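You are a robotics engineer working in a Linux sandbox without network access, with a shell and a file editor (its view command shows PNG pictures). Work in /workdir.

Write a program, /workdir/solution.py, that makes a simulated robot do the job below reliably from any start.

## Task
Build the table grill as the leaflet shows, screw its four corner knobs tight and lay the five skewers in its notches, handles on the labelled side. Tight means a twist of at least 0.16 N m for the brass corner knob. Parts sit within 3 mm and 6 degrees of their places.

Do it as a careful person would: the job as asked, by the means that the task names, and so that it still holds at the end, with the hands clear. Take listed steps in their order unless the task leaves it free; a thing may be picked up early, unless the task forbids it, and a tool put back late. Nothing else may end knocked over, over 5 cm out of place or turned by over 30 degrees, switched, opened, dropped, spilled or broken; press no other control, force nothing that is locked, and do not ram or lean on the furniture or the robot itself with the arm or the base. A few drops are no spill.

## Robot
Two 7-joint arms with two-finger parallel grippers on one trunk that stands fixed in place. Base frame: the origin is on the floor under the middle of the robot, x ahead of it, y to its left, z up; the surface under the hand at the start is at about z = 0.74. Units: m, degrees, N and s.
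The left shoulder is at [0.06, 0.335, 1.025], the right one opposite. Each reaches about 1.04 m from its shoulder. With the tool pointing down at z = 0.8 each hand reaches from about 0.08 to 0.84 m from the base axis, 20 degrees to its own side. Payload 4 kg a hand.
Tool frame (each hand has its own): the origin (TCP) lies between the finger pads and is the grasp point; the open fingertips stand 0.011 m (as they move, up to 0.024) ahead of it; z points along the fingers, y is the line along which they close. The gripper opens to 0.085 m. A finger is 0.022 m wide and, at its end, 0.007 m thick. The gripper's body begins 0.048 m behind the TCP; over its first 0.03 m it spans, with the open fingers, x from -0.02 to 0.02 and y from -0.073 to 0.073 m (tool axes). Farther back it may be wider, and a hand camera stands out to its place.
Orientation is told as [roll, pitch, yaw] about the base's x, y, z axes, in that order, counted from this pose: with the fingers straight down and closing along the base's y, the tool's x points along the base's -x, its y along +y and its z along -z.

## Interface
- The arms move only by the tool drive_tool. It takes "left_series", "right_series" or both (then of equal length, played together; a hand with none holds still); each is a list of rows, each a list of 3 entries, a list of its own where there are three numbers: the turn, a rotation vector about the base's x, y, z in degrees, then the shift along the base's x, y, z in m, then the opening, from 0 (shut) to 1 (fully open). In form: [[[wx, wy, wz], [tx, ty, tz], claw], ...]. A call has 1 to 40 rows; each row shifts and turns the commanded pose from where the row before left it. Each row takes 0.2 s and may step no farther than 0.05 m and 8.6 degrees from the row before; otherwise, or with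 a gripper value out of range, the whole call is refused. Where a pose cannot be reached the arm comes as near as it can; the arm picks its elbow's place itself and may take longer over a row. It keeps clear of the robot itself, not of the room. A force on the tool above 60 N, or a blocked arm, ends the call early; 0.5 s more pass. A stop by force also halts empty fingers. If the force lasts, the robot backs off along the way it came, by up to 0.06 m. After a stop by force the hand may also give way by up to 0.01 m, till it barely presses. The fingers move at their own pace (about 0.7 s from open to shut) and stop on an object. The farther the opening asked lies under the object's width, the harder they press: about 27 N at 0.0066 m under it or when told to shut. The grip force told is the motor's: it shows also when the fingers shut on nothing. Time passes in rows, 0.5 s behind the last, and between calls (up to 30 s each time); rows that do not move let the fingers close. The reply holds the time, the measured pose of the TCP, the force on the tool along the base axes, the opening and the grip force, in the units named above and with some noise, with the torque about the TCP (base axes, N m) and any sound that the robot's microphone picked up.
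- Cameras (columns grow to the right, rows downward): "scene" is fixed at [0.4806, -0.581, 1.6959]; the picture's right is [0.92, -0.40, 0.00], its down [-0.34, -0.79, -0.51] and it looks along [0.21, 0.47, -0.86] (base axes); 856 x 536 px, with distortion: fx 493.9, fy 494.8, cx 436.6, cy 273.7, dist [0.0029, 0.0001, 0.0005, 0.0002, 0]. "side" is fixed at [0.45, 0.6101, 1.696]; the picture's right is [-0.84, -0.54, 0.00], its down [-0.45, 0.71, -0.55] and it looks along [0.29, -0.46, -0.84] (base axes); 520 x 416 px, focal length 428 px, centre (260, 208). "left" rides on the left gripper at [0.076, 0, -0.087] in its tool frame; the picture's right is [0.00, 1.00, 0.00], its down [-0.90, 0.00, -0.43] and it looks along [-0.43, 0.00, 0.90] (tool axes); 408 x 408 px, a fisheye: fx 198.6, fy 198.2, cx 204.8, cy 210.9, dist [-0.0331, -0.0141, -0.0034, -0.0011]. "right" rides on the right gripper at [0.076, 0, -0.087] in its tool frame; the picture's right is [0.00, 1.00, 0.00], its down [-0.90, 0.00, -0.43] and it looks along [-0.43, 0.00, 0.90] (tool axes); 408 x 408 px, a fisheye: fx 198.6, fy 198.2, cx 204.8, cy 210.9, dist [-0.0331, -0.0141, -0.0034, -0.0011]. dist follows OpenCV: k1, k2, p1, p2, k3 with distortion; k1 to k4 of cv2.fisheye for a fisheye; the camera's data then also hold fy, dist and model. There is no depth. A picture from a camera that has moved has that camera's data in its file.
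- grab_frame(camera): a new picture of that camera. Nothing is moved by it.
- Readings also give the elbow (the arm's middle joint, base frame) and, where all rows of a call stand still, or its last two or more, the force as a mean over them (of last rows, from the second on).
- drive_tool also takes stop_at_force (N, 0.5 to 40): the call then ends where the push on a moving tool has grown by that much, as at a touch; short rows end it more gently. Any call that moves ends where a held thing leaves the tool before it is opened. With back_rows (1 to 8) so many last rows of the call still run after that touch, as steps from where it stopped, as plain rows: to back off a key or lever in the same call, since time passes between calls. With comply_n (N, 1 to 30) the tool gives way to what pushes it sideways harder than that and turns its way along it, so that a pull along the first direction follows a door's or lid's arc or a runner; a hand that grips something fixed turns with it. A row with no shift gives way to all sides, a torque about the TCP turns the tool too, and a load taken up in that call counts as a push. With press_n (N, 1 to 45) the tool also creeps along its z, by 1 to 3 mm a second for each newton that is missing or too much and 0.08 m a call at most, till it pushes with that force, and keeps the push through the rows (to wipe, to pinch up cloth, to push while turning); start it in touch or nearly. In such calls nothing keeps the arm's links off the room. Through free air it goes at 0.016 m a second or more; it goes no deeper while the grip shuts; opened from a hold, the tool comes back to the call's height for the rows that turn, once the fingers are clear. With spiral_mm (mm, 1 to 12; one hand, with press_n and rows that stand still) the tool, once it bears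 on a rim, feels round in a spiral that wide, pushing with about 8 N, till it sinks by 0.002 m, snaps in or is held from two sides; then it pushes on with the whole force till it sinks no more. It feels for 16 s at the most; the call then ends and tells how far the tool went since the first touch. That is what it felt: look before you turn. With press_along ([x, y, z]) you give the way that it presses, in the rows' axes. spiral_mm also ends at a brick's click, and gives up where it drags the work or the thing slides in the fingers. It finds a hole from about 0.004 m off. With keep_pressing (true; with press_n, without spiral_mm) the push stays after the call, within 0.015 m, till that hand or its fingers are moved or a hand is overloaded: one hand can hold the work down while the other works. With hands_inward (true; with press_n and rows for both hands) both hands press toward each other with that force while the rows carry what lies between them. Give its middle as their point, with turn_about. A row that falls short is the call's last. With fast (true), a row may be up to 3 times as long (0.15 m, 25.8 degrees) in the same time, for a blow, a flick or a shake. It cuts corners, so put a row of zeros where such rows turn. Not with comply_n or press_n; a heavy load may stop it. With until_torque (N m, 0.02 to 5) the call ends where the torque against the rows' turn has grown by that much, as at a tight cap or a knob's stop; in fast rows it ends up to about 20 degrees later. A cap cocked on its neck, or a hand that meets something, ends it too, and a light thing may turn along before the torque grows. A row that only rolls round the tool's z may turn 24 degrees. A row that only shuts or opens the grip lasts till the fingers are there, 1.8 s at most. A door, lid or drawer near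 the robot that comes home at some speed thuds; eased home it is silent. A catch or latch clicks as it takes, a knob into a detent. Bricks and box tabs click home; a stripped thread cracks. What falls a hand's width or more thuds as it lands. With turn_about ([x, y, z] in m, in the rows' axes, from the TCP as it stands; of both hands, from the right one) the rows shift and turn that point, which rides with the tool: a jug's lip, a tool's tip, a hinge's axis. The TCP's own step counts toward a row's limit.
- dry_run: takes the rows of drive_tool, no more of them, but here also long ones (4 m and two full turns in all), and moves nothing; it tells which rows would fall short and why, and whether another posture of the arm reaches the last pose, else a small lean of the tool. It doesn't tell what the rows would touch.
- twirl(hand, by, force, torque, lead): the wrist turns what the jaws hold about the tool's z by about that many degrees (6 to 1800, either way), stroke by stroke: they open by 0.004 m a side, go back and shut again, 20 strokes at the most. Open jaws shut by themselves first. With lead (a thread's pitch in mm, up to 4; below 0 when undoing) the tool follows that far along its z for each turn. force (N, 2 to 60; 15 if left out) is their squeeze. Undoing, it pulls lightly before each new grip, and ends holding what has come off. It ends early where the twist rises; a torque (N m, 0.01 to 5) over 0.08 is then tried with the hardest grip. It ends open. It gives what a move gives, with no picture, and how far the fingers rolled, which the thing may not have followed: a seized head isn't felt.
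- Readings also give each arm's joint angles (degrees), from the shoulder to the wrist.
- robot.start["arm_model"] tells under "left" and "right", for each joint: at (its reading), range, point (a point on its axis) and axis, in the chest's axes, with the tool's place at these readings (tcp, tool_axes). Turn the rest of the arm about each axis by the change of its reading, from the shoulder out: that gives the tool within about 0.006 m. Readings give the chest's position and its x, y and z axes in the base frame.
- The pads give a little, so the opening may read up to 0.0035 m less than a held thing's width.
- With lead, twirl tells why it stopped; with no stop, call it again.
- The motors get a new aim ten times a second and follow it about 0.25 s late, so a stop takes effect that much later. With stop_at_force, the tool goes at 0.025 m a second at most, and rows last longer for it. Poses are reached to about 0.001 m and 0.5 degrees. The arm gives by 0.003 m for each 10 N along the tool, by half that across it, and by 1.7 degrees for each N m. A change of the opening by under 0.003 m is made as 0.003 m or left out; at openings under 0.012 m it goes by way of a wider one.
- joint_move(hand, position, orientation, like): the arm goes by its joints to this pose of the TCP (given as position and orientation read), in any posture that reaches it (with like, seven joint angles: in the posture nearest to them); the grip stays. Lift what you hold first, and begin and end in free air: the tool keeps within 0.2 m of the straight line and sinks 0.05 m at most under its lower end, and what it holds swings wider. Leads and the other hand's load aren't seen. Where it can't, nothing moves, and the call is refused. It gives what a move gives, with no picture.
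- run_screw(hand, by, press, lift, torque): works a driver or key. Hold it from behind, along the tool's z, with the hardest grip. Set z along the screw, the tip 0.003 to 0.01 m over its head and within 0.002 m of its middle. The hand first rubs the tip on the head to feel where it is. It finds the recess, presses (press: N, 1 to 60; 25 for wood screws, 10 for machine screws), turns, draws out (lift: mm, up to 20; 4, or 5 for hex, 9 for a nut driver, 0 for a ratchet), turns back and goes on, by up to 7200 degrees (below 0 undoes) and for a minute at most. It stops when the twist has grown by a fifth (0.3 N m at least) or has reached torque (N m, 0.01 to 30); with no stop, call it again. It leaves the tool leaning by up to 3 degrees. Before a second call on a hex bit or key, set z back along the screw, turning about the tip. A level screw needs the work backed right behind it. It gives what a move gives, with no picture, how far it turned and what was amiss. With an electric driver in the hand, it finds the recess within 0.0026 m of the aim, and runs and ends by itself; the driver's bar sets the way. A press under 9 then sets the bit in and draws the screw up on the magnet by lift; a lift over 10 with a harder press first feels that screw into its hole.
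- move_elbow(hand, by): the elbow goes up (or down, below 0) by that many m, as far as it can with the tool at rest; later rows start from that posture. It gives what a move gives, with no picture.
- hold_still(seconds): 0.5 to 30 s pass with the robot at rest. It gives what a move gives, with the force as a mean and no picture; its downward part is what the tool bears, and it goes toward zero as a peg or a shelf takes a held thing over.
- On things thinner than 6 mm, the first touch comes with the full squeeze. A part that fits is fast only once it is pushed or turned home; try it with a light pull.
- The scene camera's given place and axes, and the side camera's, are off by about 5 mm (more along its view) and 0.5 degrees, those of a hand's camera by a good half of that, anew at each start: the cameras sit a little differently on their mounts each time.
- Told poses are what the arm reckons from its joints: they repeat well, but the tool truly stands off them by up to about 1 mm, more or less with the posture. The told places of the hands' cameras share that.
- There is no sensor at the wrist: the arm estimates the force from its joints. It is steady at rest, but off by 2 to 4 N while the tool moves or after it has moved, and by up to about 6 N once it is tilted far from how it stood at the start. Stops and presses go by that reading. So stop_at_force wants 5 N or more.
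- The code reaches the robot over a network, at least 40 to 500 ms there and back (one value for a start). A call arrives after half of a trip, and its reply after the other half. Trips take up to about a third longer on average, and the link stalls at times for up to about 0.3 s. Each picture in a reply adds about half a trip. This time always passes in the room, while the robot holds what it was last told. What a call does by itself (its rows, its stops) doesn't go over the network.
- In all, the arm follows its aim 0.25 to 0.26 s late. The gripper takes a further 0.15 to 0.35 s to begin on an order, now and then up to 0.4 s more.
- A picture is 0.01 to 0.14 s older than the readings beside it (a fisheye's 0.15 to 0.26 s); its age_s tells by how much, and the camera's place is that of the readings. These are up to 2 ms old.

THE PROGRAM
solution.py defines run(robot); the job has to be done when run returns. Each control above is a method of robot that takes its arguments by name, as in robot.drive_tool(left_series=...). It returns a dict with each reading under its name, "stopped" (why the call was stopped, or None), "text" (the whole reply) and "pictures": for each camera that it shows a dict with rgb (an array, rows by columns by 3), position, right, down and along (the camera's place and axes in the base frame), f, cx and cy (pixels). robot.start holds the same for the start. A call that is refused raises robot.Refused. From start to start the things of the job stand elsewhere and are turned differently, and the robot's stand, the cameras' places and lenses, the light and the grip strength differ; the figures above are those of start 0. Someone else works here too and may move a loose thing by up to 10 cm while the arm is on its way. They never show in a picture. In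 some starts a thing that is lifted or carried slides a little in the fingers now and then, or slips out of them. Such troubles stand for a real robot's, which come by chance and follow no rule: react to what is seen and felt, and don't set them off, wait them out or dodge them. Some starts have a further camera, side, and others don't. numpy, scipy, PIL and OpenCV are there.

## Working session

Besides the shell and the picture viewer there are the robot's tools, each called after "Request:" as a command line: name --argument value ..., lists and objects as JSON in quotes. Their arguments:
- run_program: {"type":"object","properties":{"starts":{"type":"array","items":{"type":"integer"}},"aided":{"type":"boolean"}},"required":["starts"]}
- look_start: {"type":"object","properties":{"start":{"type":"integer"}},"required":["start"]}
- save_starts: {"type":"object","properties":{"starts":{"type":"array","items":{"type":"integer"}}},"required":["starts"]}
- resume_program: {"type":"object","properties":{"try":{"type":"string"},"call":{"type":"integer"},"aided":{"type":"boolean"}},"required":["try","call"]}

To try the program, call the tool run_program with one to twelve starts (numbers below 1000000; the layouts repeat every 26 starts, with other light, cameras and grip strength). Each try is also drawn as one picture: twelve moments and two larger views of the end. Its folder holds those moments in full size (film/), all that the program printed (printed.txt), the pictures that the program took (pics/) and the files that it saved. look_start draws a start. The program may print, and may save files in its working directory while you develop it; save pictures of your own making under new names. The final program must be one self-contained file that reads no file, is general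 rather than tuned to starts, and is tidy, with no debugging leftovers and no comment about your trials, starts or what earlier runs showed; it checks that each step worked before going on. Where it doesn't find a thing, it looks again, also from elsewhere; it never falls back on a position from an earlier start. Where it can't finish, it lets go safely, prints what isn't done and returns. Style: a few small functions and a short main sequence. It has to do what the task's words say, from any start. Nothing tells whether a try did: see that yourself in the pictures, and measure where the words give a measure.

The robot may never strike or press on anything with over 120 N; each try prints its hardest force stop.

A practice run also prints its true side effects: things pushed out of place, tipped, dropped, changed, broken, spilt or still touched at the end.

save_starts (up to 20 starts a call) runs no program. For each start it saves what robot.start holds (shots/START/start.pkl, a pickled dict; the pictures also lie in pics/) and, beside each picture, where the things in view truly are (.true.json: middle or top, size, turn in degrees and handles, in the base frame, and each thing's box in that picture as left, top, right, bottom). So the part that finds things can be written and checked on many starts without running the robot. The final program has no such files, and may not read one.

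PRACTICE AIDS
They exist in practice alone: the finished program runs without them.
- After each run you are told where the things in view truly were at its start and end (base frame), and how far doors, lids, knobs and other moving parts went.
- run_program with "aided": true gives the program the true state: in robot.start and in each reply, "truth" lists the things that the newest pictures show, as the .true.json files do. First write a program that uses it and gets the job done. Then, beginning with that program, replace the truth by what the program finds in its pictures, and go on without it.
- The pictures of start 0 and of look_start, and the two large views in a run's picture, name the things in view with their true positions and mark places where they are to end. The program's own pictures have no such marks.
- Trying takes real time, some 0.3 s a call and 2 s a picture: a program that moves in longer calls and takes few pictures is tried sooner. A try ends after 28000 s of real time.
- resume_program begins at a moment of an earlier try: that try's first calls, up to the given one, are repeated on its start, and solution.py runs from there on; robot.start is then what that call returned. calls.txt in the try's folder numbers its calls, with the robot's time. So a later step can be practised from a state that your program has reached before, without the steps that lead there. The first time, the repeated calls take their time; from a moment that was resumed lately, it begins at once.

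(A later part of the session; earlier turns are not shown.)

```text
truly, at the start (base frame, m): notched grill wall middle [0.67, 0.195, 0.778], turned 0.0 degrees; grill end wall middle [0.541, 0.065, 0.778], turned -90.0 degrees; cast charcoal grate middle [0.591, 0.38, 0.754], turned -10.0 degrees; notched grill wall middle [0.67, 0.247, 0.778], turned 0.0 degrees; grill end wall middle [0.525, -0.186, 0.747], turned 86.0 degrees; cast charcoal grate middle [0.751, 0.37, 0.754], turned -163.0 degrees; dark-handled skewer middle [0.7, -0.227, 0.76], turned -90.0 degrees; dark-handled skewer middle [0.7, -0.271, 0.76], turned -90.0 degrees; dark-handled skewer middle [0.7, -0.315, 0.76], turned -90.0 degrees; dark-handled skewer middle [0.7, -0.359, 0.76], turned -90.0 degrees; dark-handled skewer middle [0.763, -0.48, 0.745], turned 128.0 degrees; brass corner knob middle [0.586, -0.106, 0.752], turned -139.0 degrees; brass corner knob middle [0.581, -0.166, 0.752], turned -54.0 degrees; brass corner knob middle [0.515, -0.343, 0.752], turned 164.0 degrees; brass corner knob middle [0.565, -0.49, 0.752], turned 97.0 degrees; table grill pan middle [0.705, -0.015, 0.801], turned -90.0 degrees
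truly, at the end (base frame, m): notched grill wall middle [0.298, -0.097, 0.001], turned -109.0 degrees; grill end wall middle [0.541, 0.064, 0.778], turned -90.0 degrees; cast charcoal grate middle [0.739, 0.077, 0.788], turned -86.0 degrees; notched grill wall middle [0.668, 0.247, 0.778], turned 0.0 degrees; grill end wall middle [0.525, -0.186, 0.747], turned 86.0 degrees; cast charcoal grate middle [0.748, -0.045, 0.788], turned -87.0 degrees; dark-handled skewer middle [0.7, -0.227, 0.76], turned -90.0 degrees; dark-handled skewer middle [0.7, -0.271, 0.76], turned -90.0 degrees; dark-handled skewer middle [0.7, -0.315, 0.76], turned -90.0 degrees; dark-handled skewer middle [0.7, -0.359, 0.76], turned -90.0 degrees; dark-handled skewer middle [0.763, -0.48, 0.745], turned 128.0 degrees; brass corner knob middle [0.586, -0.106, 0.752], turned -139.0 degrees; brass corner knob middle [0.581, -0.166, 0.752], turned -54.0 degrees; brass corner knob middle [0.515, -0.343, 0.752], turned 164.0 degrees; brass corner knob middle [0.565, -0.49, 0.752], turned 97.0 degrees
While fitting grate 2: the grate has slipped from the hand.
While fitting long wall 1: the long wall has slipped from the hand.
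While fitting long wall 1: the pan is not where it was.
While finding the parts: no clear way for the right arm.
While finding the parts: the right arm stopped short: out of reach.
While finding the parts: the right arm stopped short: out of reach.
While finding the parts: the right arm stopped short: out of reach.
While finding the parts: the right arm stopped short: out of reach.
While finding the parts: the right arm stopped short: out of reach.
While finding the parts: the right arm stopped short: out of reach.
While finding the parts: the right arm stopped short: out of reach.
While finding the parts: the right arm stopped short: out of reach.
While finding the parts: the right arm stopped short: out of reach.
While finding the parts: the right arm stopped short: out of reach.
While finding the parts: the right arm stopped short: out of reach.
While finding the parts: the right arm stopped short: out of reach.
While finding the parts: the right arm stopped short: out of reach.
While finding the parts: the right arm stopped short: out of reach.
While finding the parts: the right arm stopped short: out of reach.
While finding the parts: the right arm stopped short: out of reach.
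While finding the parts: the right arm stopped short: out of reach.
While finding the parts: the right arm stopped short: out of reach.
While finding the parts: the right arm stopped short: out of reach.
While finding the parts: the right arm stopped short: out of reach.
While finding the parts: the right arm stopped short: out of reach.
Not done: finding the parts, fitting long wall 1, fitting long wall 2, fitting end wall 1, fitting end wall 2, fitting knob 1, tightening knob 1, fitting knob 2, tightening knob 2, fitting knob 3, tightening knob 3, fitting knob 4, tightening knob 4, fitting skewer 1, fitting skewer 2, fitting skewer 3, fitting skewer 4, fitting skewer 5, the last look.

start 80: the program ran to its end; ended at 3268 s after 1707 calls; force stops 0; side effects: mg knob1 was dropped, not set down; mg end0 was dropped, not set down; mg wall0 was dropped, not set down; picture: runs/029_start80/film.png
truly, at the start (base frame, m): notched grill wall middle [0.67, 0.145, 0.778], turned 0.0 degrees; grill end wall middle [0.541, 0.015, 0.778], turned -90.0 degrees; cast charcoal grate middle [0.6, 0.364, 0.754], turned 173.0 degrees; notched grill wall middle [0.67, 0.197, 0.778], turned 0.0 degrees; grill end wall middle [0.541, -0.145, 0.778], turned -90.0 degrees; cast charcoal grate middle [0.761, 0.347, 0.754], turned -106.0 degrees; dark-handled skewer middle [0.749, -0.244, 0.745], turned -6.0 degrees; dark-handled skewer middle [0.491, -0.149, 0.745], turned 6.0 degrees; dark-handled skewer middle [0.7, -0.365, 0.76], turned -90.0 degrees; dark-handled skewer middle [0.7, -0.409, 0.76], turned -90.0 degrees; dark-handled skewer middle [0.719, -0.454, 0.76], turned 95.0 degrees; brass corner knob middle [0.597, 0.013, 0.752], turned 146.0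 degrees; brass corner knob middle [0.713, -0.575, 0.752], turned -4.0 degrees; brass corner knob middle [0.542, -0.269, 0.752], turned 176.0 degrees; brass corner knob middle [0.561, -0.527, 0.752], turned -172.0 degrees; table grill pan middle [0.705, -0.065, 0.801], turned -90.0 degrees
truly, at the end (base frame, m): notched grill wall middle [0.639, -0.065, 0.815], turned -90.0 degrees; grill end wall middle [0.704, 0.079, 0.815], turned -180.0 degrees; cast charcoal grate middle [0.705, -0.126, 0.788], turned 90.0 degrees; notched grill wall middle [0.769, -0.064, 0.815], turned 90.0 degrees; grill end wall middle [0.704, -0.209, 0.815], turned 0.0 degrees; cast charcoal grate middle [0.703, -0.004, 0.788], turned -90.0 degrees; dark-handled skewer middle [0.684, -0.153, 0.848], turned 0.0 degrees; dark-handled skewer middle [0.683, -0.021, 0.842], turned -90.0 degrees; dark-handled skewer middle [0.683, 0.023, 0.842], turned -90.0 degrees; dark-handled skewer middle [0.619, -0.153, 0.843], turned -90.0 degrees; dark-handled skewer middle [0.683, -0.108, 0.842], turned -90.0 degrees; brass corner knob middle [0.769, -0.195, 0.862], turned 170.0 degrees; brass corner knob middle [0.639, 0.065, 0.862], turned -34.0 degrees; brass corner knob middle [0.769, 0.065, 0.862], turned 156.0 degrees; brass corner knob middle [0.639, -0.195, 0.862], turned -9.0 degrees
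While fitting grate 1: the skewer has slipped from the hand.
While fitting grate 1: the grate has slipped from the hand.
While fitting grate 1: the grate is not where it was.
While fitting long wall 1: the long wall has slipped from the hand.
While fitting end wall 2: the end wall has slipped from the hand.
While fitting knob 2: the knob has slipped from the hand.
While fitting knob 3: the knob has slipped from the hand.
While fitting skewer 2: the skewer is not where it was.
While fitting skewer 3: the skewer is not where it was.
While fitting skewer 4: the skewer is not where it was.
While fitting skewer 4: the skewer is not where it was.
While fitting skewer 5: the skewer is not where it was.
While fitting skewer 5: the skewer is not where it was.
While fitting skewer 5: the skewer is not where it was.
While fitting skewer 5: the skewer is not where it was.
Not done: fitting skewer 5, the last look.

start 83: the program ran to its end; ended at 684 s after 295 calls; force stops 0; side effects: none; picture: runs/029_start83/film.png
truly, at the start (base frame, m): notched grill wall middle [0.672, 0.245, 0.778], turned 0.0 degrees; grill end wall middle [0.515, 0.269, 0.747], turned 88.0 degrees; cast charcoal grate middle [0.647, 0.43, 0.754], turned -66.0 degrees; notched grill wall middle [0.67, 0.297, 0.778], turned 0.0 degrees; grill end wall middle [0.544, 0.051, 0.761], turned 77.0 degrees; cast charcoal grate middle [0.837, 0.453, 0.754], turned -1.0 degrees; dark-handled skewer middle [0.7, -0.177, 0.76], turned -90.0 degrees; dark-handled skewer middle [0.7, -0.221, 0.76], turned -90.0 degrees; dark-handled skewer middle [0.7, -0.265, 0.76], turned -90.0 degrees; dark-handled skewer middle [0.647, -0.426, 0.745], turned -86.0 degrees; dark-handled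 skewer middle [0.726, -0.338, 0.76], turned 108.0 degrees; brass corner knob middle [0.587, -0.065, 0.752], turned -2.0 degrees; brass corner knob middle [0.519, -0.074, 0.752], turned -13.0 degrees; brass corner knob middle [0.53, -0.129, 0.752], turned 53.0 degrees; brass corner knob middle [0.511, -0.34, 0.752], turned 157.0 degrees; table grill pan middle [0.705, 0.035, 0.801], turned -90.0 degrees
truly, at the end (base frame, m): notched grill wall middle [0.675, 0.27, 0.782], turned 0.0 degrees; grill end wall middle [0.515, 0.269, 0.747], turned 88.0 degrees; cast charcoal grate middle [0.706, -0.027, 0.788], turned -90.0 degrees; notched grill wall middle [0.67, 0.298, 0.778], turned 0.0 degrees; grill end wall middle [0.544, 0.051, 0.761], turned 77.0 degrees; cast charcoal grate middle [0.705, 0.095, 0.788], turned -90.0 degrees; dark-handled skewer middle [0.7, -0.177, 0.76], turned -90.0 degrees; dark-handled skewer middle [0.7, -0.221, 0.76], turned -90.0 degrees; dark-handled skewer middle [0.7, -0.265, 0.76], turned -90.0 degrees; dark-handled skewer middle [0.647, -0.426, 0.745], turned -86.0 degrees; dark-handled skewer middle [0.726, -0.338, 0.76], turned 108.0 degrees; brass corner knob middle [0.587, -0.065, 0.752], turned -2.0 degrees; brass corner knob middle [0.519, -0.074, 0.752], turned -13.0 degrees; brass corner knob middle [0.53, -0.129, 0.752], turned 53.0 degrees; brass corner knob middle [0.511, -0.34, 0.752], turned 157.0 degrees
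While fitting grate 2: the grate has slipped from the hand.
While fitting long wall 1: the long wall has slipped from the hand.
While fitting long wall 1: the fingers met something on the way to the long wall.
While fitting long wall 1: the fingers met something on the way to the long wall.
While fitting long wall 1: the fingers met something on the way to the long wall.
While fitting long wall 1: the fingers met something on the way to the long wall.
While fitting long wall 1: the fingers met something on the way to the long wall.
While fitting long wall 1: the fingers met something on the way to the long wall.
While fitting long wall 1: the fingers met something on the way to the long wall.
While fitting long wall 1: the fingers met something on the way to the long wall.
While fitting long wall 1: the fingers met something on the way to the long wall.
While fitting long wall 1: the fingers met something on the way to the long wall.
While fitting long wall 1: the fingers met something on the way to the long wall.
Not done: fitting long wall 1, fitting long wall 2, fitting end wall 1, fitting end wall 2, fitting knob 1, tightening knob 1, fitting knob 2, tightening knob 2, fitting knob 3, tightening knob 3, fitting knob 4, tightening knob 4, fitting skewer 1, fitting skewer 2, fitting skewer 3, fitting skewer 4, fitting skewer 5, the last look.

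start 86: the program ran to its end; ended at 1339 s after 676 calls; force stops 0; side effects: none; picture: runs/029_start86/film.png
truly, at the start (base frame, m): notched grill wall middle [0.67, 0.245, 0.778], turned 0.0 degrees; grill end wall middle [0.541, 0.115, 0.778], turned -90.0 degrees; cast charcoal grate middle [0.597, 0.444, 0.754], turned 53.0 degrees; notched grill wall middle [0.67, 0.297, 0.778], turned 0.0 degrees; grill end wall middle [0.555, -0.05, 0.761], turned -94.0 degrees; cast charcoal grate middle [0.908, 0.381, 0.754], turned 26.0 degrees; dark-handled skewer middle [0.7, -0.177, 0.76], turned -90.0 degrees; dark-handled skewer middle [0.7, -0.221, 0.76], turned -90.0 degrees; dark-handled skewer middle [0.703, -0.141, 0.745], turned 92.0 degrees; dark-handled skewer middle [0.74, -0.295, 0.76], turned 83.0 degrees; dark-handled skewer middle [0.7, -0.353, 0.76], turned -90.0 degrees; brass corner knob middle [0.511, -0.309, 0.752], turned 21.0 degrees; brass corner knob middle [0.543, -0.15, 0.752], turned -63.0 degrees; brass corner knob middle [0.547, -0.394, 0.752], turned 57.0 degrees; brass corner knob middle [0.685, -0.421, 0.752], turned 48.0 degrees; table grill pan middle [0.705, 0.035, 0.801], turned -90.0 degrees
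truly, at the end (base frame, m): notched grill wall middle [0.772, 0.033, 0.815], turned 88.0 degrees; grill end wall middle [0.703, -0.108, 0.815], turned -2.0 degrees; cast charcoal grate middle [0.705, -0.025, 0.788], turned -92.0 degrees; notched grill wall middle [0.642, 0.038, 0.815], turned 88.0 degrees; grill end wall middle [0.491, 0.017, 0.755], turned 91.0 degrees; cast charcoal grate middle [0.709, 0.097, 0.788], turned -92.0 degrees; dark-handled skewer middle [0.7, -0.177, 0.76], turned -90.0 degrees; dark-handled skewer middle [0.7, -0.221, 0.76], turned -90.0 degrees; dark-handled skewer middle [0.676, -0.473, 0.745], turned -54.0 degrees; dark-handled skewer middle [0.74, -0.295, 0.76], turned 83.0 degrees; dark-handled skewer middle [0.7, -0.353, 0.76], turned -90.0 degrees; brass corner knob middle [0.511, -0.309, 0.752], turned 21.0 degrees; brass corner knob middle [0.543, -0.15, 0.752], turned -63.0 degrees; brass corner knob middle [0.547, -0.394, 0.752], turned 57.0 degrees; brass corner knob middle [0.685, -0.421, 0.752], turned 48.0 degrees
While fitting grate 1: the grate is not where it was.
While fitting grate 1: the grate has slipped from the hand.
While fitting long wall 2: the long wall has slipped from the hand.
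While fitting long wall 2: the end wall has slipped from the hand.
While fitting long wall 2: the right arm stopped short: stopped in row 1 (right hand): the held thing left the tool; the commanded pose is now the measured one.
While fitting long wall 2: the right arm stopped short: stopped in row 3 (right hand): the held thing left the tool; the commanded pose is now the measured one.
While fitting end wall 2: there is no way to move the end wall.
While fitting end wall 2: the fingers met something on the way to the end wall.
While fitting end wall 2: the fingers met something on the way to the end wall.
While fitting end wall 2: the end wall lies otherwise than it seemed.
While fitting end wall 2: there is no way to move the end wall.
While fitting end wall 2: the fingers met something on the way to the end wall.
While fitting end wall 2: the fingers met something on the way to the end wall.
While fitting end wall 2: the end wall lies otherwise than it seemed.
While fitting end wall 2: there is no way to move the end wall.
While fitting end wall 2: the fingers met something on the way to the end wall.
While fitting end wall 2: the end wall lies otherwise than it seemed.
While fitting end wall 2: there is no way to move the end wall.
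Not done: fitting end wall 2, fitting knob 1, tightening knob 1, fitting knob 2, tightening knob 2, fitting knob 3, tightening knob 3, fitting knob 4, tightening knob 4, fitting skewer 1, fitting skewer 2, fitting skewer 3, fitting skewer 4, fitting skewer 5, the last look.

start 89: the program ran to its end; ended at 3776 s after 1657 calls; force stops 0; side effects: none; picture: runs/029_start89/film.png
truly, at the start (base frame, m): notched grill wall middle [0.67, 0.195, 0.778], turned 0.0 degrees; grill end wall middle [0.541, 0.065, 0.778], turned -90.0 degrees; cast charcoal grate middle [0.607, 0.396, 0.754], turned 178.0 degrees; notched grill wall middle [0.67, 0.247, 0.778], turned 0.0 degrees; grill end wall middle [0.541, -0.095, 0.778], turned -90.0 degrees; cast charcoal grate middle [0.902, 0.42, 0.754], turned 80.0 degrees; dark-handled skewer middle [0.677, -0.201, 0.745], turned 92.0 degrees; dark-handled skewer middle [0.7, -0.271, 0.76], turned -90.0 degrees; dark-handled skewer middle [0.7, -0.315, 0.76], turned -90.0 degrees; dark-handled skewer middle [0.7, -0.359, 0.76], turned -90.0 degrees; dark-handled skewer middle [0.7, -0.403, 0.76], turned -90.0 degrees; brass corner knob middle [0.718, -0.513, 0.752], turned -179.0 degrees; brass corner knob middle [0.595, -0.136, 0.752], turned -173.0 degrees; brass corner knob middle [0.809, -0.463, 0.752], turned 154.0 degrees; brass corner knob middle [0.579, -0.454, 0.752], turned 129.0 degrees; table grill pan middle [0.705, -0.015, 0.801], turned -90.0 degrees
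truly, at the end (base frame, m): notched grill wall middle [0.772, -0.012, 0.815], turned 90.0 degrees; grill end wall middle [0.708, 0.132, 0.815], turned -180.0 degrees; cast charcoal grate middle [0.708, -0.073, 0.788], turned 90.0 degrees; notched grill wall middle [0.642, -0.011, 0.815], turned -90.0 degrees; grill end wall middle [0.708, -0.155, 0.815], turned 0.0 degrees; cast charcoal grate middle [0.707, 0.05, 0.788], turned 90.0 degrees; dark-handled skewer middle [0.687, -0.055, 0.842], turned -90.0 degrees; dark-handled skewer middle [0.689, 0.014, 0.852], turned -90.0 degrees; dark-handled skewer middle [0.688, 0.077, 0.842], turned -90.0 degrees; dark-handled skewer middle [0.687, 0.033, 0.842], turned -91.0 degrees; dark-handled skewer middle [0.687, -0.011, 0.842], turned -90.0 degrees; brass corner knob middle [0.643, 0.119, 0.862], turned -40.0 degrees; brass corner knob middle [0.773, 0.118, 0.862], turned 115.0 degrees; brass corner knob middle [0.642, -0.141, 0.862], turned -106.0 degrees; brass corner knob middle [0.772, -0.142, 0.862], turned 68.0 degrees
While fitting grate 2: the grate has slipped from the hand.
While fitting grate 2: there is no way to move the grate.
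While fitting grate 2: the grate is not where it was.
While fitting grate 2: the grate is not where it was.
While fitting grate 2: there is no way to move the grate.
While fitting long wall 2: the long wall has slipped from the hand.
While fitting long wall 2: the pan is not where it was.
While fitting end wall 2: the end wall has slipped from the hand.
While fitting knob 1: the knob has slipped from the hand.
While fitting skewer 1: the skewer has slipped from the hand.
While fitting skewer 2: the skewer is not where it was.
While fitting skewer 4: the skewer is not where it was.
While fitting skewer 5: the skewer is not where it was.
While fitting skewer 5: there is no way to move the skewer.
While fitting skewer 5: there is no way to move the skewer.
While fitting skewer 5: the skewer is not where it was.
While fitting skewer 5: the skewer is not where it was.
While fitting skewer 5: the skewer is not where it was.
While fitting skewer 5: there is no way to move the skewer.
While fitting skewer 5: the skewer is not where it was.
While fitting skewer 5: the skewer is not where it was.
While fitting skewer 5: the skewer is not where it was.
While fitting skewer 5: there is no way to move the skewer.
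Not done: fitting skewer 5, the last look.

start 91: the program ran to its end; ended at 689 s after 310 calls; force stops 0; side effects: none; picture: runs/029_start91/film.png
truly, at the start (base frame, m): notched grill wall middle [0.67, 0.245, 0.778], turned 0.0 degrees; grill end wall middle [0.553, 0.2, 0.747], turned 4.0 degrees; cast charcoal grate middle [0.571, 0.443, 0.754], turned 84.0 degrees; notched grill wall middle [0.67, 0.297, 0.778], turned 0.0 degrees; grill end wall middle [0.541, -0.045, 0.778], turned -90.0 degrees; cast charcoal grate middle [0.878, 0.479, 0.754], turned 86.0 degrees; dark-handled skewer middle [0.754, -0.164, 0.759], turned -105.0 degrees; dark-handled skewer middle [0.748, -0.435, 0.745], turned -106.0 degrees; dark-handled skewer middle [0.7, -0.265, 0.76], turned -90.0 degrees; dark-handled skewer middle [0.7, -0.309, 0.76], turned -90.0 degrees; dark-handled skewer middle [0.7, -0.353, 0.76], turned -90.0 degrees; brass corner knob middle [0.542, -0.263, 0.752], turned 35.0 degrees; brass corner knob middle [0.554, 0.055, 0.752], turned 31.0 degrees; brass corner knob middle [0.506, -0.428, 0.752], turned 134.0 degrees; brass corner knob middle [0.495, -0.101, 0.752], turned -156.0 degrees; table grill pan middle [0.705, 0.035, 0.801], turned -90.0 degrees
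truly, at the end (base frame, m): notched grill wall middle [0.809, 0.011, 0.815], turned -95.0 degrees; grill end wall middle [0.553, 0.2, 0.747], turned 4.0 degrees; cast charcoal grate middle [0.739, -0.044, 0.788], turned 85.0 degrees; notched grill wall middle [0.671, 0.344, 0.741], turned 0.0 degrees; grill end wall middle [0.541, -0.045, 0.778], turned -90.0 degrees; cast charcoal grate middle [0.751, 0.077, 0.788], turned 85.0 degrees; dark-handled skewer middle [0.754, -0.164, 0.759], turned -105.0 degrees; dark-handled skewer middle [0.748, -0.435, 0.745], turned -106.0 degrees; dark-handled skewer middle [0.7, -0.265, 0.76], turned -90.0 degrees; dark-handled skewer middle [0.7, -0.309, 0.76], turned -90.0 degrees; dark-handled skewer middle [0.7, -0.353, 0.76], turned -90.0 degrees; brass corner knob middle [0.542, -0.263, 0.752], turned 35.0 degrees; brass corner knob middle [0.554, 0.055, 0.752], turned 31.0 degrees; brass corner knob middle [0.506, -0.428, 0.752], turned 134.0 degrees; brass corner knob middle [0.495, -0.101, 0.752], turned -156.0 degrees
While fitting grate 2: the grate has slipped from the hand.
While fitting long wall 2: the long wall has slipped from the hand.
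While fitting long wall 2: the long wall has slipped from the hand.
While fitting long wall 2: the left arm stopped short: stopped in row 1 (left hand): the held thing left the tool; the commanded pose is now the measured one.
While fitting long wall 2: there is no way to move the long wall.
While fitting long wall 2: there is no way to move the long wall.
While fitting long wall 2: there is no way to move the long wall.
While fitting long wall 2: there is no way to move the long wall.
While fitting long wall 2: there is no way to move the long wall.
While fitting long wall 2: there is no way to move the long wall.
While fitting long wall 2: there is no way to move the long wall.
While fitting long wall 2: there is no way to move the long wall.
While fitting long wall 2: there is no way to move the long wall.
Not done: fitting long wall 2, fitting end wall 1, fitting end wall 2, fitting knob 1, tightening knob 1, fitting knob 2, tightening knob 2, fitting knob 3, tightening knob 3, fitting knob 4, tightening knob 4, fitting skewer 1, fitting skewer 2, fitting skewer 3, fitting skewer 4, fitting skewer 5, the last look.

start 93: the program ran to its end; ended at 2509 s after 911 calls; force stops 0; side effects: none; picture: runs/029_start93/film.png
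truly, at the start (base frame, m): notched grill wall middle [0.67, 0.345, 0.778], turned 0.0 degrees; grill end wall middle [0.531, 0.251, 0.761], turned -16.0 degrees; cast charcoal grate middle [0.608, 0.607, 0.754], turned -95.0 degrees; notched grill wall middle [0.67, 0.397, 0.778], turned 0.0 degrees; grill end wall middle [0.559, 0.109, 0.751], turned 94.0 degrees; cast charcoal grate middle [0.859, 0.561, 0.754], turned -116.0 degrees; dark-handled skewer middle [0.821, 0.112, 0.745], turned -11.0 degrees; dark-handled skewer middle [0.7, -0.121, 0.76], turned -90.0 degrees; dark-handled skewer middle [0.7, -0.165, 0.76], turned -90.0 degrees; dark-handled skewer middle [0.7, -0.209, 0.76], turned -90.0 degrees; dark-handled skewer middle [0.7, -0.253, 0.76], turned -90.0 degrees; brass corner knob middle [0.53, -0.31, 0.752], turned 39.0 degrees; brass corner knob middle [0.611, -0.311, 0.752], turned 114.0 degrees; brass corner knob middle [0.531, -0.017, 0.752], turned -170.0 degrees; brass corner knob middle [0.699, -0.343, 0.752], turned 148.0 degrees; table grill pan middle [0.705, 0.135, 0.801], turned -90.0 degrees
truly, at the end (base frame, m): notched grill wall middle [0.639, 0.135, 0.815], turned -90.0 degrees; grill end wall middle [0.705, -0.009, 0.815], turned 0.0 degrees; cast charcoal grate middle [0.705, 0.074, 0.788], turned -90.0 degrees; notched grill wall middle [0.77, 0.135, 0.815], turned -90.0 degrees; grill end wall middle [0.705, 0.279, 0.815], turned -180.0 degrees; cast charcoal grate middle [0.704, 0.196, 0.788], turned -90.0 degrees; dark-handled skewer middle [0.684, 0.047, 0.842], turned -90.0 degrees; dark-handled skewer middle [0.683, 0.223, 0.842], turned -90.0 degrees; dark-handled skewer middle [0.683, 0.179, 0.842], turned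 -90.0 degrees; dark-handled skewer middle [0.685, 0.135, 0.842], turned -90.0 degrees; dark-handled skewer middle [0.684, 0.091, 0.842], turned -90.0 degrees; brass corner knob middle [0.64, 0.265, 0.862], turned 39.0 degrees; brass corner knob middle [0.64, 0.005, 0.862], turned 125.0 degrees; brass corner knob middle [0.77, 0.265, 0.862], turned -69.0 degrees; brass corner knob middle [0.77, 0.005, 0.862], turned -107.0 degrees
While fitting grate 1: the grate has slipped from the hand.
While fitting long wall 1: the long wall has slipped from the hand.
While fitting end wall 1: the end wall has slipped from the hand.
While fitting knob 3: the knob has slipped from the hand.
While fitting skewer 3: the skewer has slipped from the hand.
The grill is built, its knobs are tight and the skewers lie in it.

start 96: the program ran to its end; ended at 3429 s after 1621 calls; force stops 0; side effects: mg wall0 on the floor; mg end0 on the floor; picture: runs/029_start96/film.png
truly, at the start (base frame, m): notched grill wall middle [0.67, 0.195, 0.778], turned 0.0 degrees; grill end wall middle [0.506, 0.114, 0.747], turned -91.0 degrees; cast charcoal grate middle [0.617, 0.429, 0.754], turned 48.0 degrees; notched grill wall middle [0.67, 0.247, 0.778], turned 0.0 degrees; grill end wall middle [0.557, -0.165, 0.751], turned 83.0 degrees; cast charcoal grate middle [0.91, 0.294, 0.754], turned -38.0 degrees; dark-handled skewer middle [0.826, 0.05, 0.745], turned -170.0 degrees; dark-handled skewer middle [0.7, -0.271, 0.76], turned -90.0 degrees; dark-handled skewer middle [0.633, -0.468, 0.745], turned 87.0 degrees; dark-handled skewer middle [0.7, -0.359, 0.76], turned -90.0 degrees; dark-handled skewer middle [0.7, -0.403, 0.76], turned -90.0 degrees;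 brass corner knob middle [0.596, -0.135, 0.752], turned -127.0 degrees; brass corner knob middle [0.578, -0.021, 0.752], turned 54.0 degrees; brass corner knob middle [0.515, -0.346, 0.752], turned -160.0 degrees; brass corner knob middle [0.545, -0.261, 0.752], turned 159.0 degrees; table grill pan middle [0.705, -0.015, 0.801], turned -90.0 degrees
truly, at the end (base frame, m): notched grill wall middle [0.067, 0.285, 0.032], turned 38.0 degrees; grill end wall middle [0.612, 0.093, 0.007], turned -63.0 degrees; cast charcoal grate middle [0.705, -0.077, 0.788], turned 90.0 degrees; notched grill wall middle [0.769, -0.015, 0.815], turned 90.0 degrees; grill end wall middle [0.557, -0.165, 0.751], turned 83.0 degrees; cast charcoal grate middle [0.706, 0.047, 0.788], turned -90.0 degrees; dark-handled skewer middle [0.734, 0.449, 0.745], turned -21.0 degrees; dark-handled skewer middle [0.7, -0.271, 0.76], turned -90.0 degrees; dark-handled skewer middle [0.633, -0.468, 0.745], turned 87.0 degrees; dark-handled skewer middle [0.7, -0.359, 0.76], turned -90.0 degrees; dark-handled skewer middle [0.7, -0.403, 0.76], turned -90.0 degrees; brass corner knob middle [0.596, -0.135, 0.752], turned -127.0 degrees; brass corner knob middle [0.614, 0.062, 0.752], turned 52.0 degrees; brass corner knob middle [0.515, -0.346, 0.752], turned -160.0 degrees; brass corner knob middle [0.545, -0.261, 0.752], turned 159.0 degrees
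While fitting grate 1: the grate has slipped from the hand.
While fitting long wall 1: the long wall has slipped from the hand.
While fitting long wall 2: the long wall has slipped from the hand.
While fitting long wall 2: the long wall is not where it was.
While fitting long wall 2: the long wall is not where it was.
Not done: fitting long wall 2, fitting end wall 1, fitting end wall 2, fitting knob 1, tightening knob 1, fitting knob 2, tightening knob 2, fitting knob 3, tightening knob 3, fitting knob 4, tightening knob 4, fitting skewer 1, fitting skewer 2, fitting skewer 3, fitting skewer 4, fitting skewer 5, the last look.

start 99: the program ran to its end; ended at 614 s after 299 calls; force stops 0; side effects: none; picture: runs/029_start99/film.png
truly, at the start (base frame, m): notched grill wall middle [0.67, 0.245, 0.778], turned 0.0 degrees; grill end wall middle [0.553, 0.086, 0.761], turned -155.0 degrees; cast charcoal grate middle [0.574, 0.399, 0.754], turned -71.0 degrees; notched grill wall middle [0.67, 0.297, 0.778], turned 0.0 degrees; grill end wall middle [0.549, -0.054, 0.761], turned 79.0 degrees; cast charcoal grate middle [0.74, 0.436, 0.754], turned -86.0 degrees; dark-handled skewer middle [0.7, -0.177, 0.76], turned -90.0 degrees; dark-handled skewer middle [0.7, -0.221, 0.76], turned -90.0 degrees; dark-handled skewer middle [0.7, -0.265, 0.76], turned -90.0 degrees; dark-handled skewer middle [0.7, -0.309, 0.76], turned -90.0 degrees; dark-handled skewer middle [0.7, -0.443, 0.745], turned -55.0 degrees; brass corner knob middle [0.541, -0.142, 0.752], turned -61.0 degrees; brass corner knob middle [0.544, -0.218, 0.752], turned -108.0 degrees; brass corner knob middle [0.601, -0.101, 0.752], turned 111.0 degrees; brass corner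 knob middle [0.558, -0.442, 0.752], turned -68.0 degrees; table grill pan middle [0.705, 0.035, 0.801], turned -90.0 degrees
truly, at the end (base frame, m): notched grill wall middle [0.67, 0.245, 0.778], turned 0.0 degrees; grill end wall middle [0.553, 0.086, 0.761], turned -155.0 degrees; cast charcoal grate middle [0.724, 0.098, 0.775], turned -102.0 degrees; notched grill wall middle [0.67, 0.297, 0.778], turned 0.0 degrees; grill end wall middle [0.549, -0.054, 0.761], turned 79.0 degrees; cast charcoal grate middle [0.705, -0.026, 0.788], turned -90.0 degrees; dark-handled skewer middle [0.7, -0.177, 0.76], turned -90.0 degrees; dark-handled skewer middle [0.7, -0.221, 0.76], turned -90.0 degrees; dark-handled skewer middle [0.7, -0.265, 0.76], turned -90.0 degrees; dark-handled skewer middle [0.7, -0.309, 0.76], turned -90.0 degrees; dark-handled skewer middle [0.7, -0.443, 0.745], turned -55.0 degrees; brass corner knob middle [0.541, -0.142, 0.752], turned -61.0 degrees; brass corner knob middle [0.544, -0.218, 0.752], turned -108.0 degrees; brass corner knob middle [0.601, -0.101, 0.752], turned 111.0 degrees; brass corner knob middle [0.558, -0.442, 0.752], turned -68.0 degrees
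While fitting grate 2: the grate has slipped from the hand.
While fitting grate 2: the grate is not where it was.
While fitting grate 2: the grate is not where it was.
While fitting grate 2: the grate is not where it was.
While fitting grate 2: the grate is not where it was.
While fitting grate 2: the fingers met something on the way to the grate.
While fitting grate 2: the fingers met something on the way to the grate.
While fitting grate 2: the grate is not where it was.
While fitting grate 2: the grate is not where it was.
While fitting grate 2: the grate is not where it was.
While fitting grate 2: the grate is not where it was.
While fitting grate 2: the grate is not where it was.
Not done: fitting grate 2, fitting long wall 1, fitting long wall 2, fitting end wall 1, fitting end wall 2, fitting knob 1, tightening knob 1, fitting knob 2, tightening knob 2, fitting knob 3, tightening knob 3, fitting knob 4, tightening knob 4, fitting skewer 1, fitting skewer 2, fitting skewer 3, fitting skewer 4, fitting skewer 5, the last look.
```

```bash
cd /workdir
f(){ grep -v "travel\|merits\|shut in" runs/029_start$1/log.txt | cut -c1-${3:-230} | grep -A${4:-10} -m1 "$2"; echo ------; }; f 77 "STAGED PUSH" 330 8;  f 79 "STAGED DROP long" 330 14
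```

```text
------
 356 c136 p48 STAGED DROP long wall 11 [ 514.   65. 1075.]
 357 c136 p48 !! While fitting long wall 1: the long wall has slipped from the hand.
 372 c140 p51     long wall 0.39 0.22 0.09 -0.00 -0.52
 406 c145 p61     long wall 0.23 0.21 0.00 -0.02 -0.07 -0.23 -0.61
 442 c151 p69     long wall 0.21 0.21 0.19 0.00 -0.14 -0.14 -0.21
 488 c157 p81     long wall 0.40 0.40 0.40 0.00 -0.05 -0.13 -0.17
 488 c159 p81 plan long wall right 4.0 True [670. 247. 778.] lean 44 slant 0 
 501 c160 p83   refined 0.82 0.73 long wall [667. 246. 784.] 
 501 c161 p83 plan long wall right 4.0 True [667. 246. 784.] lean 44 slant 0 
 507 c163 p84   refined 0.93 1.04 long wall [669. 246. 788.] 
 516 c163 p84   gap 0.002 short [ 0.4  0.5 -0.1  0.1  0.  -0.2]
 524 c163 p84   elbow right [0.469, -0.333, 1.123]
 534 c164 p86     pan 0.13 pan [707. -14. 801.] 
 534 c164 p86 !! While fitting long wall 1: the pan is not where it was.
 538 c168 p86 !! While finding the parts: no clear way for the right arm.
------
```

```bash
cd /workdir && f(){ grep -v "travel\|merits\|shut in" runs/029_start$1/log.txt | cut -c1-${3:-230} | grep -A${4:-10} -m1 "$2"; echo ------; }; f 78 "STAGED DROP long" 150 18;  f 91 "STAGED DROP long" 150 22; f 83 "STAGED DROP long" 150 14; grep -h "STAGED DROP" runs/029_*/log.txt | awk '{$2="";$3="";print}' | sort -k4,5 | cut -c1-60 | column -c 200
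```

```text
 411 c151 p55 STAGED DROP long wall 1 [670. 297. 921.]
 413 c151 p55 !! While fitting long wall 2: the long wall has slipped from the hand.
 421 c154 p58     long wall 1.18 1.04 1.04 -0.07
 421 c156 p58   found long wall [669. 360. 741.] 
 421 c164 p58 plan long wall left 47.5 False [669. 360. 741.] lean 90 slant 0 [558. 597. 741.]
 441 c166 p60   refined 1.18 1.12 long wall [669. 360. 741.] 
 441 c172 p60 plan long wall left 47.6 False [669. 360. 741.] lean 90 slant 0 [690. 596. 741.]
 451 c174 p61   refined 1.22 1.25 long wall [669. 360. 741.] 
 460 c174 p61 !! While fitting long wall 2: the fingers met something on the way to the long wall.
 462 c181 p61 plan long wall left 47.3 False [669. 360. 741.] lean 90 slant 0 [558. 597. 741.]
 477 c183 p63   refined 1.20 1.17 long wall [669. 360. 741.] 
 477 c189 p63 plan long wall left 47.8 False [669. 360. 741.] lean 90 slant 0 [558. 597. 741.]
 488 c192 p64   refined 1.23 1.31 long wall [669. 360. 741.] 
 496 c192 p64 !! While fitting long wall 2: the fingers met something on the way to the long wall.
 499 c198 p64 plan long wall left 48.4 False [669. 360. 741.] lean 90 slant 0 [563. 597. 741.]
 512 c200 p66   refined 1.20 1.16 long wall [669. 360. 741.] 
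 512 c207 p66 plan long wall left 48.1 False [669. 360. 741.] lean 90 slant 0 [709. 596. 741.]
 524 c209 p67   refined 1.24 1.32 long wall [669. 360. 741.] 
 533 c209 p67 !! While fitting long wall 2: the fingers met something on the way to the long wall.
------
 447 c141 p60 STAGED DROP long wall 2 [669. 297. 958.]
 448 c141 p60 !! While fitting long wall 2: the long wall has slipped from the hand.
 457 c144 p63     long wall 0.93 0.66 0.65 -0.05
 457 c145 p63   found long wall [671. 338. 753.] 
 457 c151 p63 plan long wall left 48.0 False [671. 338. 753.] lean 90 slant 0 [555. 598. 741.]
 473 c153 p65   refined 1.13 1.07 long wall [671. 338. 752.] 
 473 c159 p65 plan long wall left 48.3 False [671. 338. 752.] lean 90 slant 0 [555. 598. 741.]
 484 c161 p66   refined 1.15 1.28 long wall [671. 338. 752.] 
 494 c161 p66   gap 0.0689 short [-0.4 -0.4 -0.3 -0.1  0.1  0.1]
 496 c161 p66 !! While fitting long wall 2: the long wall has slipped from the hand.
 506 c164 p69     long wall 0.95 0.76 0.68 0.01
 506 c166 p69   found long wall [670. 340. 752.] 
 506 c173 p69 plan long wall left 47.9 False [670. 340. 752.] lean 90 slant 0 [556. 598. 741.]
 524 c174 p71   refined 1.16 1.17 long wall [670. 340. 752.] 
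 524 c181 p71 plan long wall left 48.5 False [670. 340. 752.] lean 90 slant 0 [633. 598. 741.]
 536 c183 p72   refined 1.21 1.31 long wall [670. 340. 752.] 
 546 c183 p72 stuck left stopped in row 1 (left hand): the held thing left the tool; the commanded pose is now the measured one [0.6704, 0.3476, 0.768
 546 c183 p72 !! While fitting long wall 2: the left arm stopped short: stopped in row 1 (left hand): the held thing left the tool; the commanded pose
 548 c190 p72 plan long wall left 49.1 False [670. 340. 752.] lean 90 slant 0 [708. 598. 741.]
 562 c192 p74   refined 1.16 1.16 long wall [671. 344. 741.] 
 562 c192 p74 !! While fitting long wall 2: there is no way to move the long wall.
 571 c195 p77     long wall 1.14 1.04 0.58 -0.00
 571 c197 p77   found long wall [671. 345. 741.] 
------
 304 c128 p41 STAGED DROP long wall 4 [658. 230. 964.]
 306 c128 p41 !! While fitting long wall 1: the long wall has slipped from the hand.
 314 c130 p44     long wall 0.96 0.91 0.81 -0.04 -0.08
 314 c131 p44   found long wall [678. 273. 744.] 
 314 c133 p44 plan long wall left 7.3 True [670. 296. 777.] lean 44 slant 0 
 326 c134 p46   refined 0.75 0.80 long wall [669. 297. 778.] 
 326 c135 p46 plan long wall left 7.4 True [669. 297. 778.] lean 44 slant 0 
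 332 c137 p47   refined 0.71 0.69 long wall [668. 297. 778.] 
 340 c137 p47 !! While fitting long wall 1: the fingers met something on the way to the long wall.
 343 c139 p47 plan long wall left 7.9 True [668. 297. 778.] lean 44 slant 0 
 354 c141 p49   refined 0.76 0.79 long wall [669. 297. 779.] 
 354 c142 p49 plan long wall left 8.1 True [669. 297. 779.] lean 44 slant 0 
 361 c144 p50   refined 0.75 0.79 long wall [669. 297. 778.] 
 369 c144 p50 !! While fitting long wall 1: the fingers met something on the way to the long wall.
 372 c146 p50 plan long wall left 9.0 True [669. 297. 778.] lean 44 slant 0 
------bash: column: command not found
```

```bash
cd /workdir && grep -h "stuck" runs/029_start77/log.txt | cut -c1-420 | sed -n '1p;3p;4p'; grep -v "travel\|merits\|shut in" runs/029_start77/log.txt | grep -B3 -A3 -m1 "stuck" | cut -c1-130; echo; grep -h "stuck" runs/029_start79/log.txt | cut -c1-420 | sed -n '1p;5p'; grep -h "STAGE" runs/029_start7[79]/log.txt; grep -h "STAGED DROP" runs/029_*/log.txt | sed 's/.*DROP //' | sort | tr -s ' ' | tr '\n' ';'
```

```text
 235 c108 p28 stuck right None [0.6897, 0.0235, 0.8715] [0.8, 0.1, -84.5] [29.1, 77.0, -11.8, 2.3, 12.0, 100.0, 65.9] [4.3, 1.3, 1.6] time: 235.4 left_position: [0.6737, 0.2783, 0.9078] left_orientation: [0.1, 0.0, 95.5] left_force: [0.8, 0.1, -0.2] left_ft_torque: [-0.14, 0.17, 0.04] left_finger_gap: 0.0404 left_grip_force: 0.0 left_joint angles: [-9.7, 53.0, -36.0, 56.9, 28.6, 77.8, 63.9] left_elbow: [0.3878, 0.392
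 417 c142 p47 stuck right None [0.6828, 0.0129, 0.9099] [0.3, 0.3, -87.4] [28.6, 74.1, -6.4, 1.5, 6.2, 104.0, 63.8] [0.5, -0.3, 2.3] time: 417.3 left_position: [0.6709, 0.2751, 0.9084] left_orientation: [0.2, 0.2, 94.2] left_force: [0.9, 0.3, 0.7] left_ft_torque: [0.06, 0.17, 0.0] left_finger_gap: 0.0408 left_grip_force: 0.0 left_joint angles: [-9.7, 52.8, -36.5, 57.4, 28.7, 77.7, 64.7] left_elbow: [0.387, 0.393, 1.2
 418 c142 p47 stuck right None [0.6828, 0.0148, 0.9084] [0.4, 0.3, -87.0] [28.7, 74.4, -6.4, 1.1, 6.2, 104.0, 64.1] [2.0, -0.5, 2.0] time: 418.3 left_position: [0.6709, 0.275, 0.9083] left_orientation: [0.2, 0.2, 94.2] left_force: [0.9, 0.3, 0.7] left_ft_torque: [0.06, 0.17, 0.0] left_finger_gap: 0.0408 left_grip_force: 0.1 left_joint angles: [-9.7, 52.8, -36.5, 57.4, 28.7, 77.7, 64.7] left_elbow: [0.387, 0.393, 1.28
 180 c107 p26   refined 0.95 1.21 skewer [724. -49. 745.] 
 189 c107 p26   gap 0.0148 short [ 0.2 -0.2  0.6 -0.5 -0.1  0.2]
 211 c108 p28     pan 0.76 pan [704. 135. 801.] 
 235 c108 p28 stuck right None [0.6897, 0.0235, 0.8715] [0.8, 0.1, -84.5] [29.1, 77.0, -11.8, 2.3, 12.0, 100.0, 65.9] [4.3, 1.3, 1
 235 c108 p28 !! While fitting grate 1: the right arm stopped short: out of reach.
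 238 c108 p28 stuck right None [0.6882, 0.0216, 0.8906] [1.1, 0.2, -84.5] [29.2, 75.8, -7.4, 1.3, 7.6, 101.8, 66.2] [2.0, 1.0, 2.0
 238 c108 p28 !! While fitting grate 1: the right arm stopped short: out of reach.

 545 c168 p86 stuck right None [0.7672, -0.028, 0.9919] [0.1, 44.4, -90.3] [6.8, 75.9, -71.2, 1.6, 27.0, 93.7, 74.4] [0.7, -2.4, -2.2] time: 544.7 left_position: [0.6505, -0.0245, 0.9106] left_orientation: [-27.8, 12.5, 117.4] left_force: [-2.5, -0.2, -2.9] left_ft_torque: [0.14, -0.87, 0.04] left_finger_gap: 0.0 left_grip_force: 24.2 left_joint angles: [24.0, 48.6, -32.3, 73.1, 59.2, 55.7, -15.3] left_elbow: [0.349,
 553 c169 p86 stuck right None [0.7584, -0.0291, 1.0524] [1.9, 44.7, -90.2] [7.2, 71.2, -79.8, 1.2, 35.6, 95.5, 71.0] [-0.3, -0.4, -4.0] time: 552.8 left_position: [0.6505, -0.0246, 0.9106] left_orientation: [-27.8, 12.5, 117.4] left_force: [-2.5, -0.3, -2.9] left_ft_torque: [0.14, -0.87, 0.04] left_finger_gap: 0.0 left_grip_force: 24.2 left_joint angles: [24.0, 48.6, -32.3, 73.1, 59.2, 55.7, -15.3] left_elbow: [0.34
   0 c  1 p0 STAGE {'grate': 1, 'long wall': 1, 'end wall': 2, 'knob': 3, 'skewer': 3} 1
 268 c113 p31 STAGED DROP grate 4 [823. 537. 768.]
   0 c  1 p0 STAGE {'grate': 2, 'long wall': 1, 'end wall': 1, 'knob': 1, 'skewer': 3} 3
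 208 c111 p31 STAGED DROP grate 4 [582. 344. 940.]
 316 c131 p45 STAGED PUSH [38.6 19.2  0.   0.   0.   5.7]
 356 c136 p48 STAGED DROP long wall 11 [ 514.   65. 1075.]
end wall 10 [627. -73. 926.];end wall 11 [665. 104. 920.];end wall 12 [677. 56. 917.];end wall 6 [534. 264. 797.];end wall 9 [567. 193. 909.];grate 10 [663. 132. 929.];grate 11 [676. 496. 789.];grate 13 [625. 92. 959.];grate 3 [826. 451. 929.];grate 4 [582. 344. 940.];grate 4 [600. 609. 929.];grate 4 [616. 429. 768.];grate 4 [628. 384. 928.];grate 4 [823. 537. 768.];grate 6 [760. 346. 776.];grate 7 [817. 268. 928.];grate 9 [869. 491. 775.];knob 0 [ 610. -311. 858.];knob 13 [ 760. -259. 896.];knob 4 [583. -51. 926.];knob 9 [748. 82. 898.];long wall 1 [670. 297. 921.];long wall 11 [ 514. 65. 1075.];long wall 11 [662. 130. 924.];long wall 11 [680. 78. 924.];long wall 12 [ 526. 68. 1076.];long wall 12 [ 546. 41. 1076.];long wall 2 [669. 297. 958.];long wall 4 [658. 230. 964.];long wall 7 [668. 247. 809.];long wall 7 [669. 346. 809.];skewer 10 [591. 77. 891.];skewer 13 [588. 135. 892.];skewer 3 [ 669. -434. 887.];skewer 6 [ 593. -200. 754.];
```

```bash
cd /workdir && grep -v "travel\|merits\|shut in\|line up\|slid \|held\| gap " runs/029_start80/log.txt | cut -c1-112 | awk '$1>2290' | grep -m46 "skewer\| pan "
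```

```text
2305 c432 p286     skewer 0.71 0.16 0.10 0.07 0.03 0.03 0.01
2305 c433 p286   found skewer [747. -65. 849.] 
2305 c433 p286 plan skewer right 3.1 True [652. -65. 853.] lean 12 slant 0 
2321 c434 p288   refined 0.74 0.75 skewer [747. -65. 848.] 
2321 c435 p288 plan skewer right 3.4 True [652. -65. 853.] lean 12 slant 0 
2325 c435 p289   refined 0.87 1.17 skewer [747. -65. 849.] 
2343 c437 p291     pan 0.47 pan [703. -65. 801.] 
2352 c439 p293     pan 0.46 pan [703. -65. 801.] 
2368 c442 p296     pan 0.52 pan [703. -65. 801.] 
2368 c443 p296   refined 0.75 0.55 skewer [ 683. -152.  849.] 
2368 c443 p296 misfit skewer 1.68
2368 c443 p296 plan skewer right 1.0 True [ 588. -153.  851.] lean 0 slant 0 
2377 c444 p298     pan 0.49 pan [703. -65. 801.] 
2377 c445 p298   refined 0.72 0.83 skewer [ 683. -153.  847.] 
2377 c445 p298 misfit skewer 1.29
2377 c445 p298 plan skewer right 0.8 True [ 588. -153.  853.] lean 12 slant 0 
2382 c446 p299   refined 0.89 1.23 skewer [ 683. -153.  847.] 
2399 c447 p301     pan 0.45 pan [703. -65. 801.] 
2408 c449 p303     pan 0.45 pan [703. -65. 801.] 
2426 c451 p306     pan 0.55 pan [703. -65. 801.] 
2426 c453 p306   refined 1.06 1.01 skewer [ 682. -152.  847.] 
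2426 c453 p306 misfit skewer 1.32
2426 c453 p306 plan skewer right 1.0 True [ 587. -153.  853.] lean 0 slant 0 
2436 c454 p308     pan 0.55 pan [703. -65. 801.] 
2436 c455 p308   refined 0.75 0.77 skewer [ 682. -152.  847.] 
2436 c455 p308 misfit skewer 1.36
2436 c455 p308 plan skewer right 1.6 True [ 587. -153.  854.] lean 12 slant 0 
2442 c456 p309   refined 0.89 1.18 skewer [ 682. -152.  848.] 
2459 c458 p311     pan 0.48 pan [703. -65. 801.] 
2468 c459 p313     pan 0.47 pan [703. -65. 801.] 
2485 c461 p316     pan 0.51 pan [703. -65. 801.] 
2485 c462 p316   refined 0.93 0.60 skewer [ 683. -153.  847.] 
2485 c462 p316 misfit skewer 1.21
2485 c463 p316 plan skewer right 1.1 True [ 588. -154.  852.] lean 0 slant 0 
2493 c464 p318     pan 0.56 pan [703. -65. 801.] 
2493 c464 p318   refined 0.76 0.78 skewer [ 683. -153.  847.] 
2493 c464 p318 misfit skewer 1.35
2493 c464 p318 plan skewer right 1.6 True [ 588. -154.  854.] lean 12 slant 0 
2499 c465 p319   refined 0.92 1.19 skewer [ 683. -153.  848.] 
2516 c467 p321     pan 0.48 pan [703. -65. 801.] 
2524 c468 p323     pan 0.47 pan [703. -65. 801.] 
2542 c471 p326     pan 0.53 pan [703. -65. 801.] 
2542 c472 p326   refined 0.93 0.59 skewer [ 683. -153.  847.] 
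2542 c472 p326 misfit skewer 1.24
2542 c472 p326 plan skewer right 0.6 True [ 588. -154.  852.] lean 0 slant 0 
2551 c473 p328     pan 0.46 pan [704. -65. 801.] 
```

```bash
cd /workdir && grep -v "travel\|merits\|shut in\|line up\|slid \| gap \| pan \|plan " runs/029_start80/log.txt | cut -c1-90 | awk '$1>1750 && $1<2300' | grep -m52 "skewer"
```

```text
1769 c329 p179   held skewer [683.  22. 891.] 
1778 c331 p181   held skewer [682.  23. 861.] 
1795 c334 p184   refined 0.92 0.79 skewer [682.  23. 842.] 
1795 c334 p184 misfit skewer 0.09
1811 c337 p186 gone skewer 0.41 0.41 [ 668. -407.  767.]
1811 c337 p186 !! While fitting skewer 2: the skewer is not where it was.
1818 c339 p189     skewer 0.72 0.71 0.66 0.40 0.40 0.40 0.40
1818 c339 p189   found skewer [ 764. -414.  763.] 
1828 c341 p191   refined 0.89 1.10 skewer [ 490. -150.  745.] 
1832 c342 p192   refined 0.99 1.24 skewer [ 491. -150.  745.] 
1852 c344 p194   held skewer [681. -21. 893.] 
1861 c346 p196   held skewer [682. -21. 862.] 
1878 c349 p199   refined 1.08 0.75 skewer [682. -22. 842.] 
1878 c349 p199 misfit skewer 0.20
1889 c350 p201   refined 0.88 0.88 skewer [ 700. -408.  759.] 
1893 c351 p202   refined 0.96 1.17 skewer [ 700. -408.  759.] 
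1898 c351 p202 !! While fitting skewer 3: the skewer is not where it was.
1907 c353 p205     skewer 0.83 0.65 0.38 0.31 -0.10 -0.15
1907 c353 p205   found skewer [ 700. -408.  760.] 
1917 c355 p207   refined 0.82 0.80 skewer [ 700. -409.  761.] 
1921 c356 p208   refined 0.88 1.14 skewer [ 699. -408.  760.] 
1941 c358 p210   held skewer [684. -66. 892.] 
1950 c360 p212   held skewer [682. -66. 862.] 
1968 c362 p215   refined 0.74 0.65 skewer [682. -64. 843.] 
1968 c362 p215 misfit skewer 0.29
1978 c364 p217 gone skewer 0.08 0.07 [ 670. -407.  772.]
1978 c364 p217 !! While fitting skewer 4: the skewer is not where it was.
1986 c366 p220     skewer 0.27 0.14 0.11 -0.23 -0.28
2016 c372 p230     skewer 0.54 0.18 0.09 0.05 0.04 0.03 0.00
2016 c372 p230   found skewer [747. -58. 832.] 
2028 c374 p232 gone skewer 0.58 0.44 [654. -64. 853.]
2028 c374 p232 !! While fitting skewer 4: the skewer is not where it was.
2040 c376 p235     skewer 0.53 0.40 0.40 -0.01 -0.03
2040 c376 p235   found skewer [674.  -5. 779.] 
2051 c379 p237   refined 0.89 0.81 skewer [ 718. -454.  760.] 
2056 c382 p238   refined 1.01 1.22 skewer [ 718. -454.  760.] 
2080 c384 p240   refined 0.95 1.16 skewer [ 555. -484.  745.] 
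2085 c385 p241   refined 1.05 1.25 skewer [ 555. -484.  745.] 
2106 c387 p243   held skewer [ 682. -109.  893.] 
2115 c389 p245   held skewer [ 683. -110.  861.] 
2134 c392 p248   refined 0.97 0.91 skewer [ 682. -109.  842.] 
2134 c392 p248 misfit skewer 0.10
2148 c398 p250 gone skewer 0.04 0.40 [611.  62. 755.]
2148 c398 p250 !! While fitting skewer 5: the skewer is not where it was.
2162 c399 p253     skewer 0.80 0.79 0.75 0.01
2162 c399 p253   found skewer [ 555. -111.  837.] 
2173 c404 p255 gone skewer 0.28 0.19 [646. -85. 840.]
2173 c404 p255 !! While fitting skewer 5: the skewer is not where it was.
2187 c407 p258     skewer 0.52 0.48 0.24 0.04
2187 c408 p258   found skewer [743. -72. 831.] 
2204 c411 p260 gone skewer 0.41 0.46 [652. -64. 858.]
2204 c411 p260 !! While fitting skewer 5: the skewer is not where it was.
```

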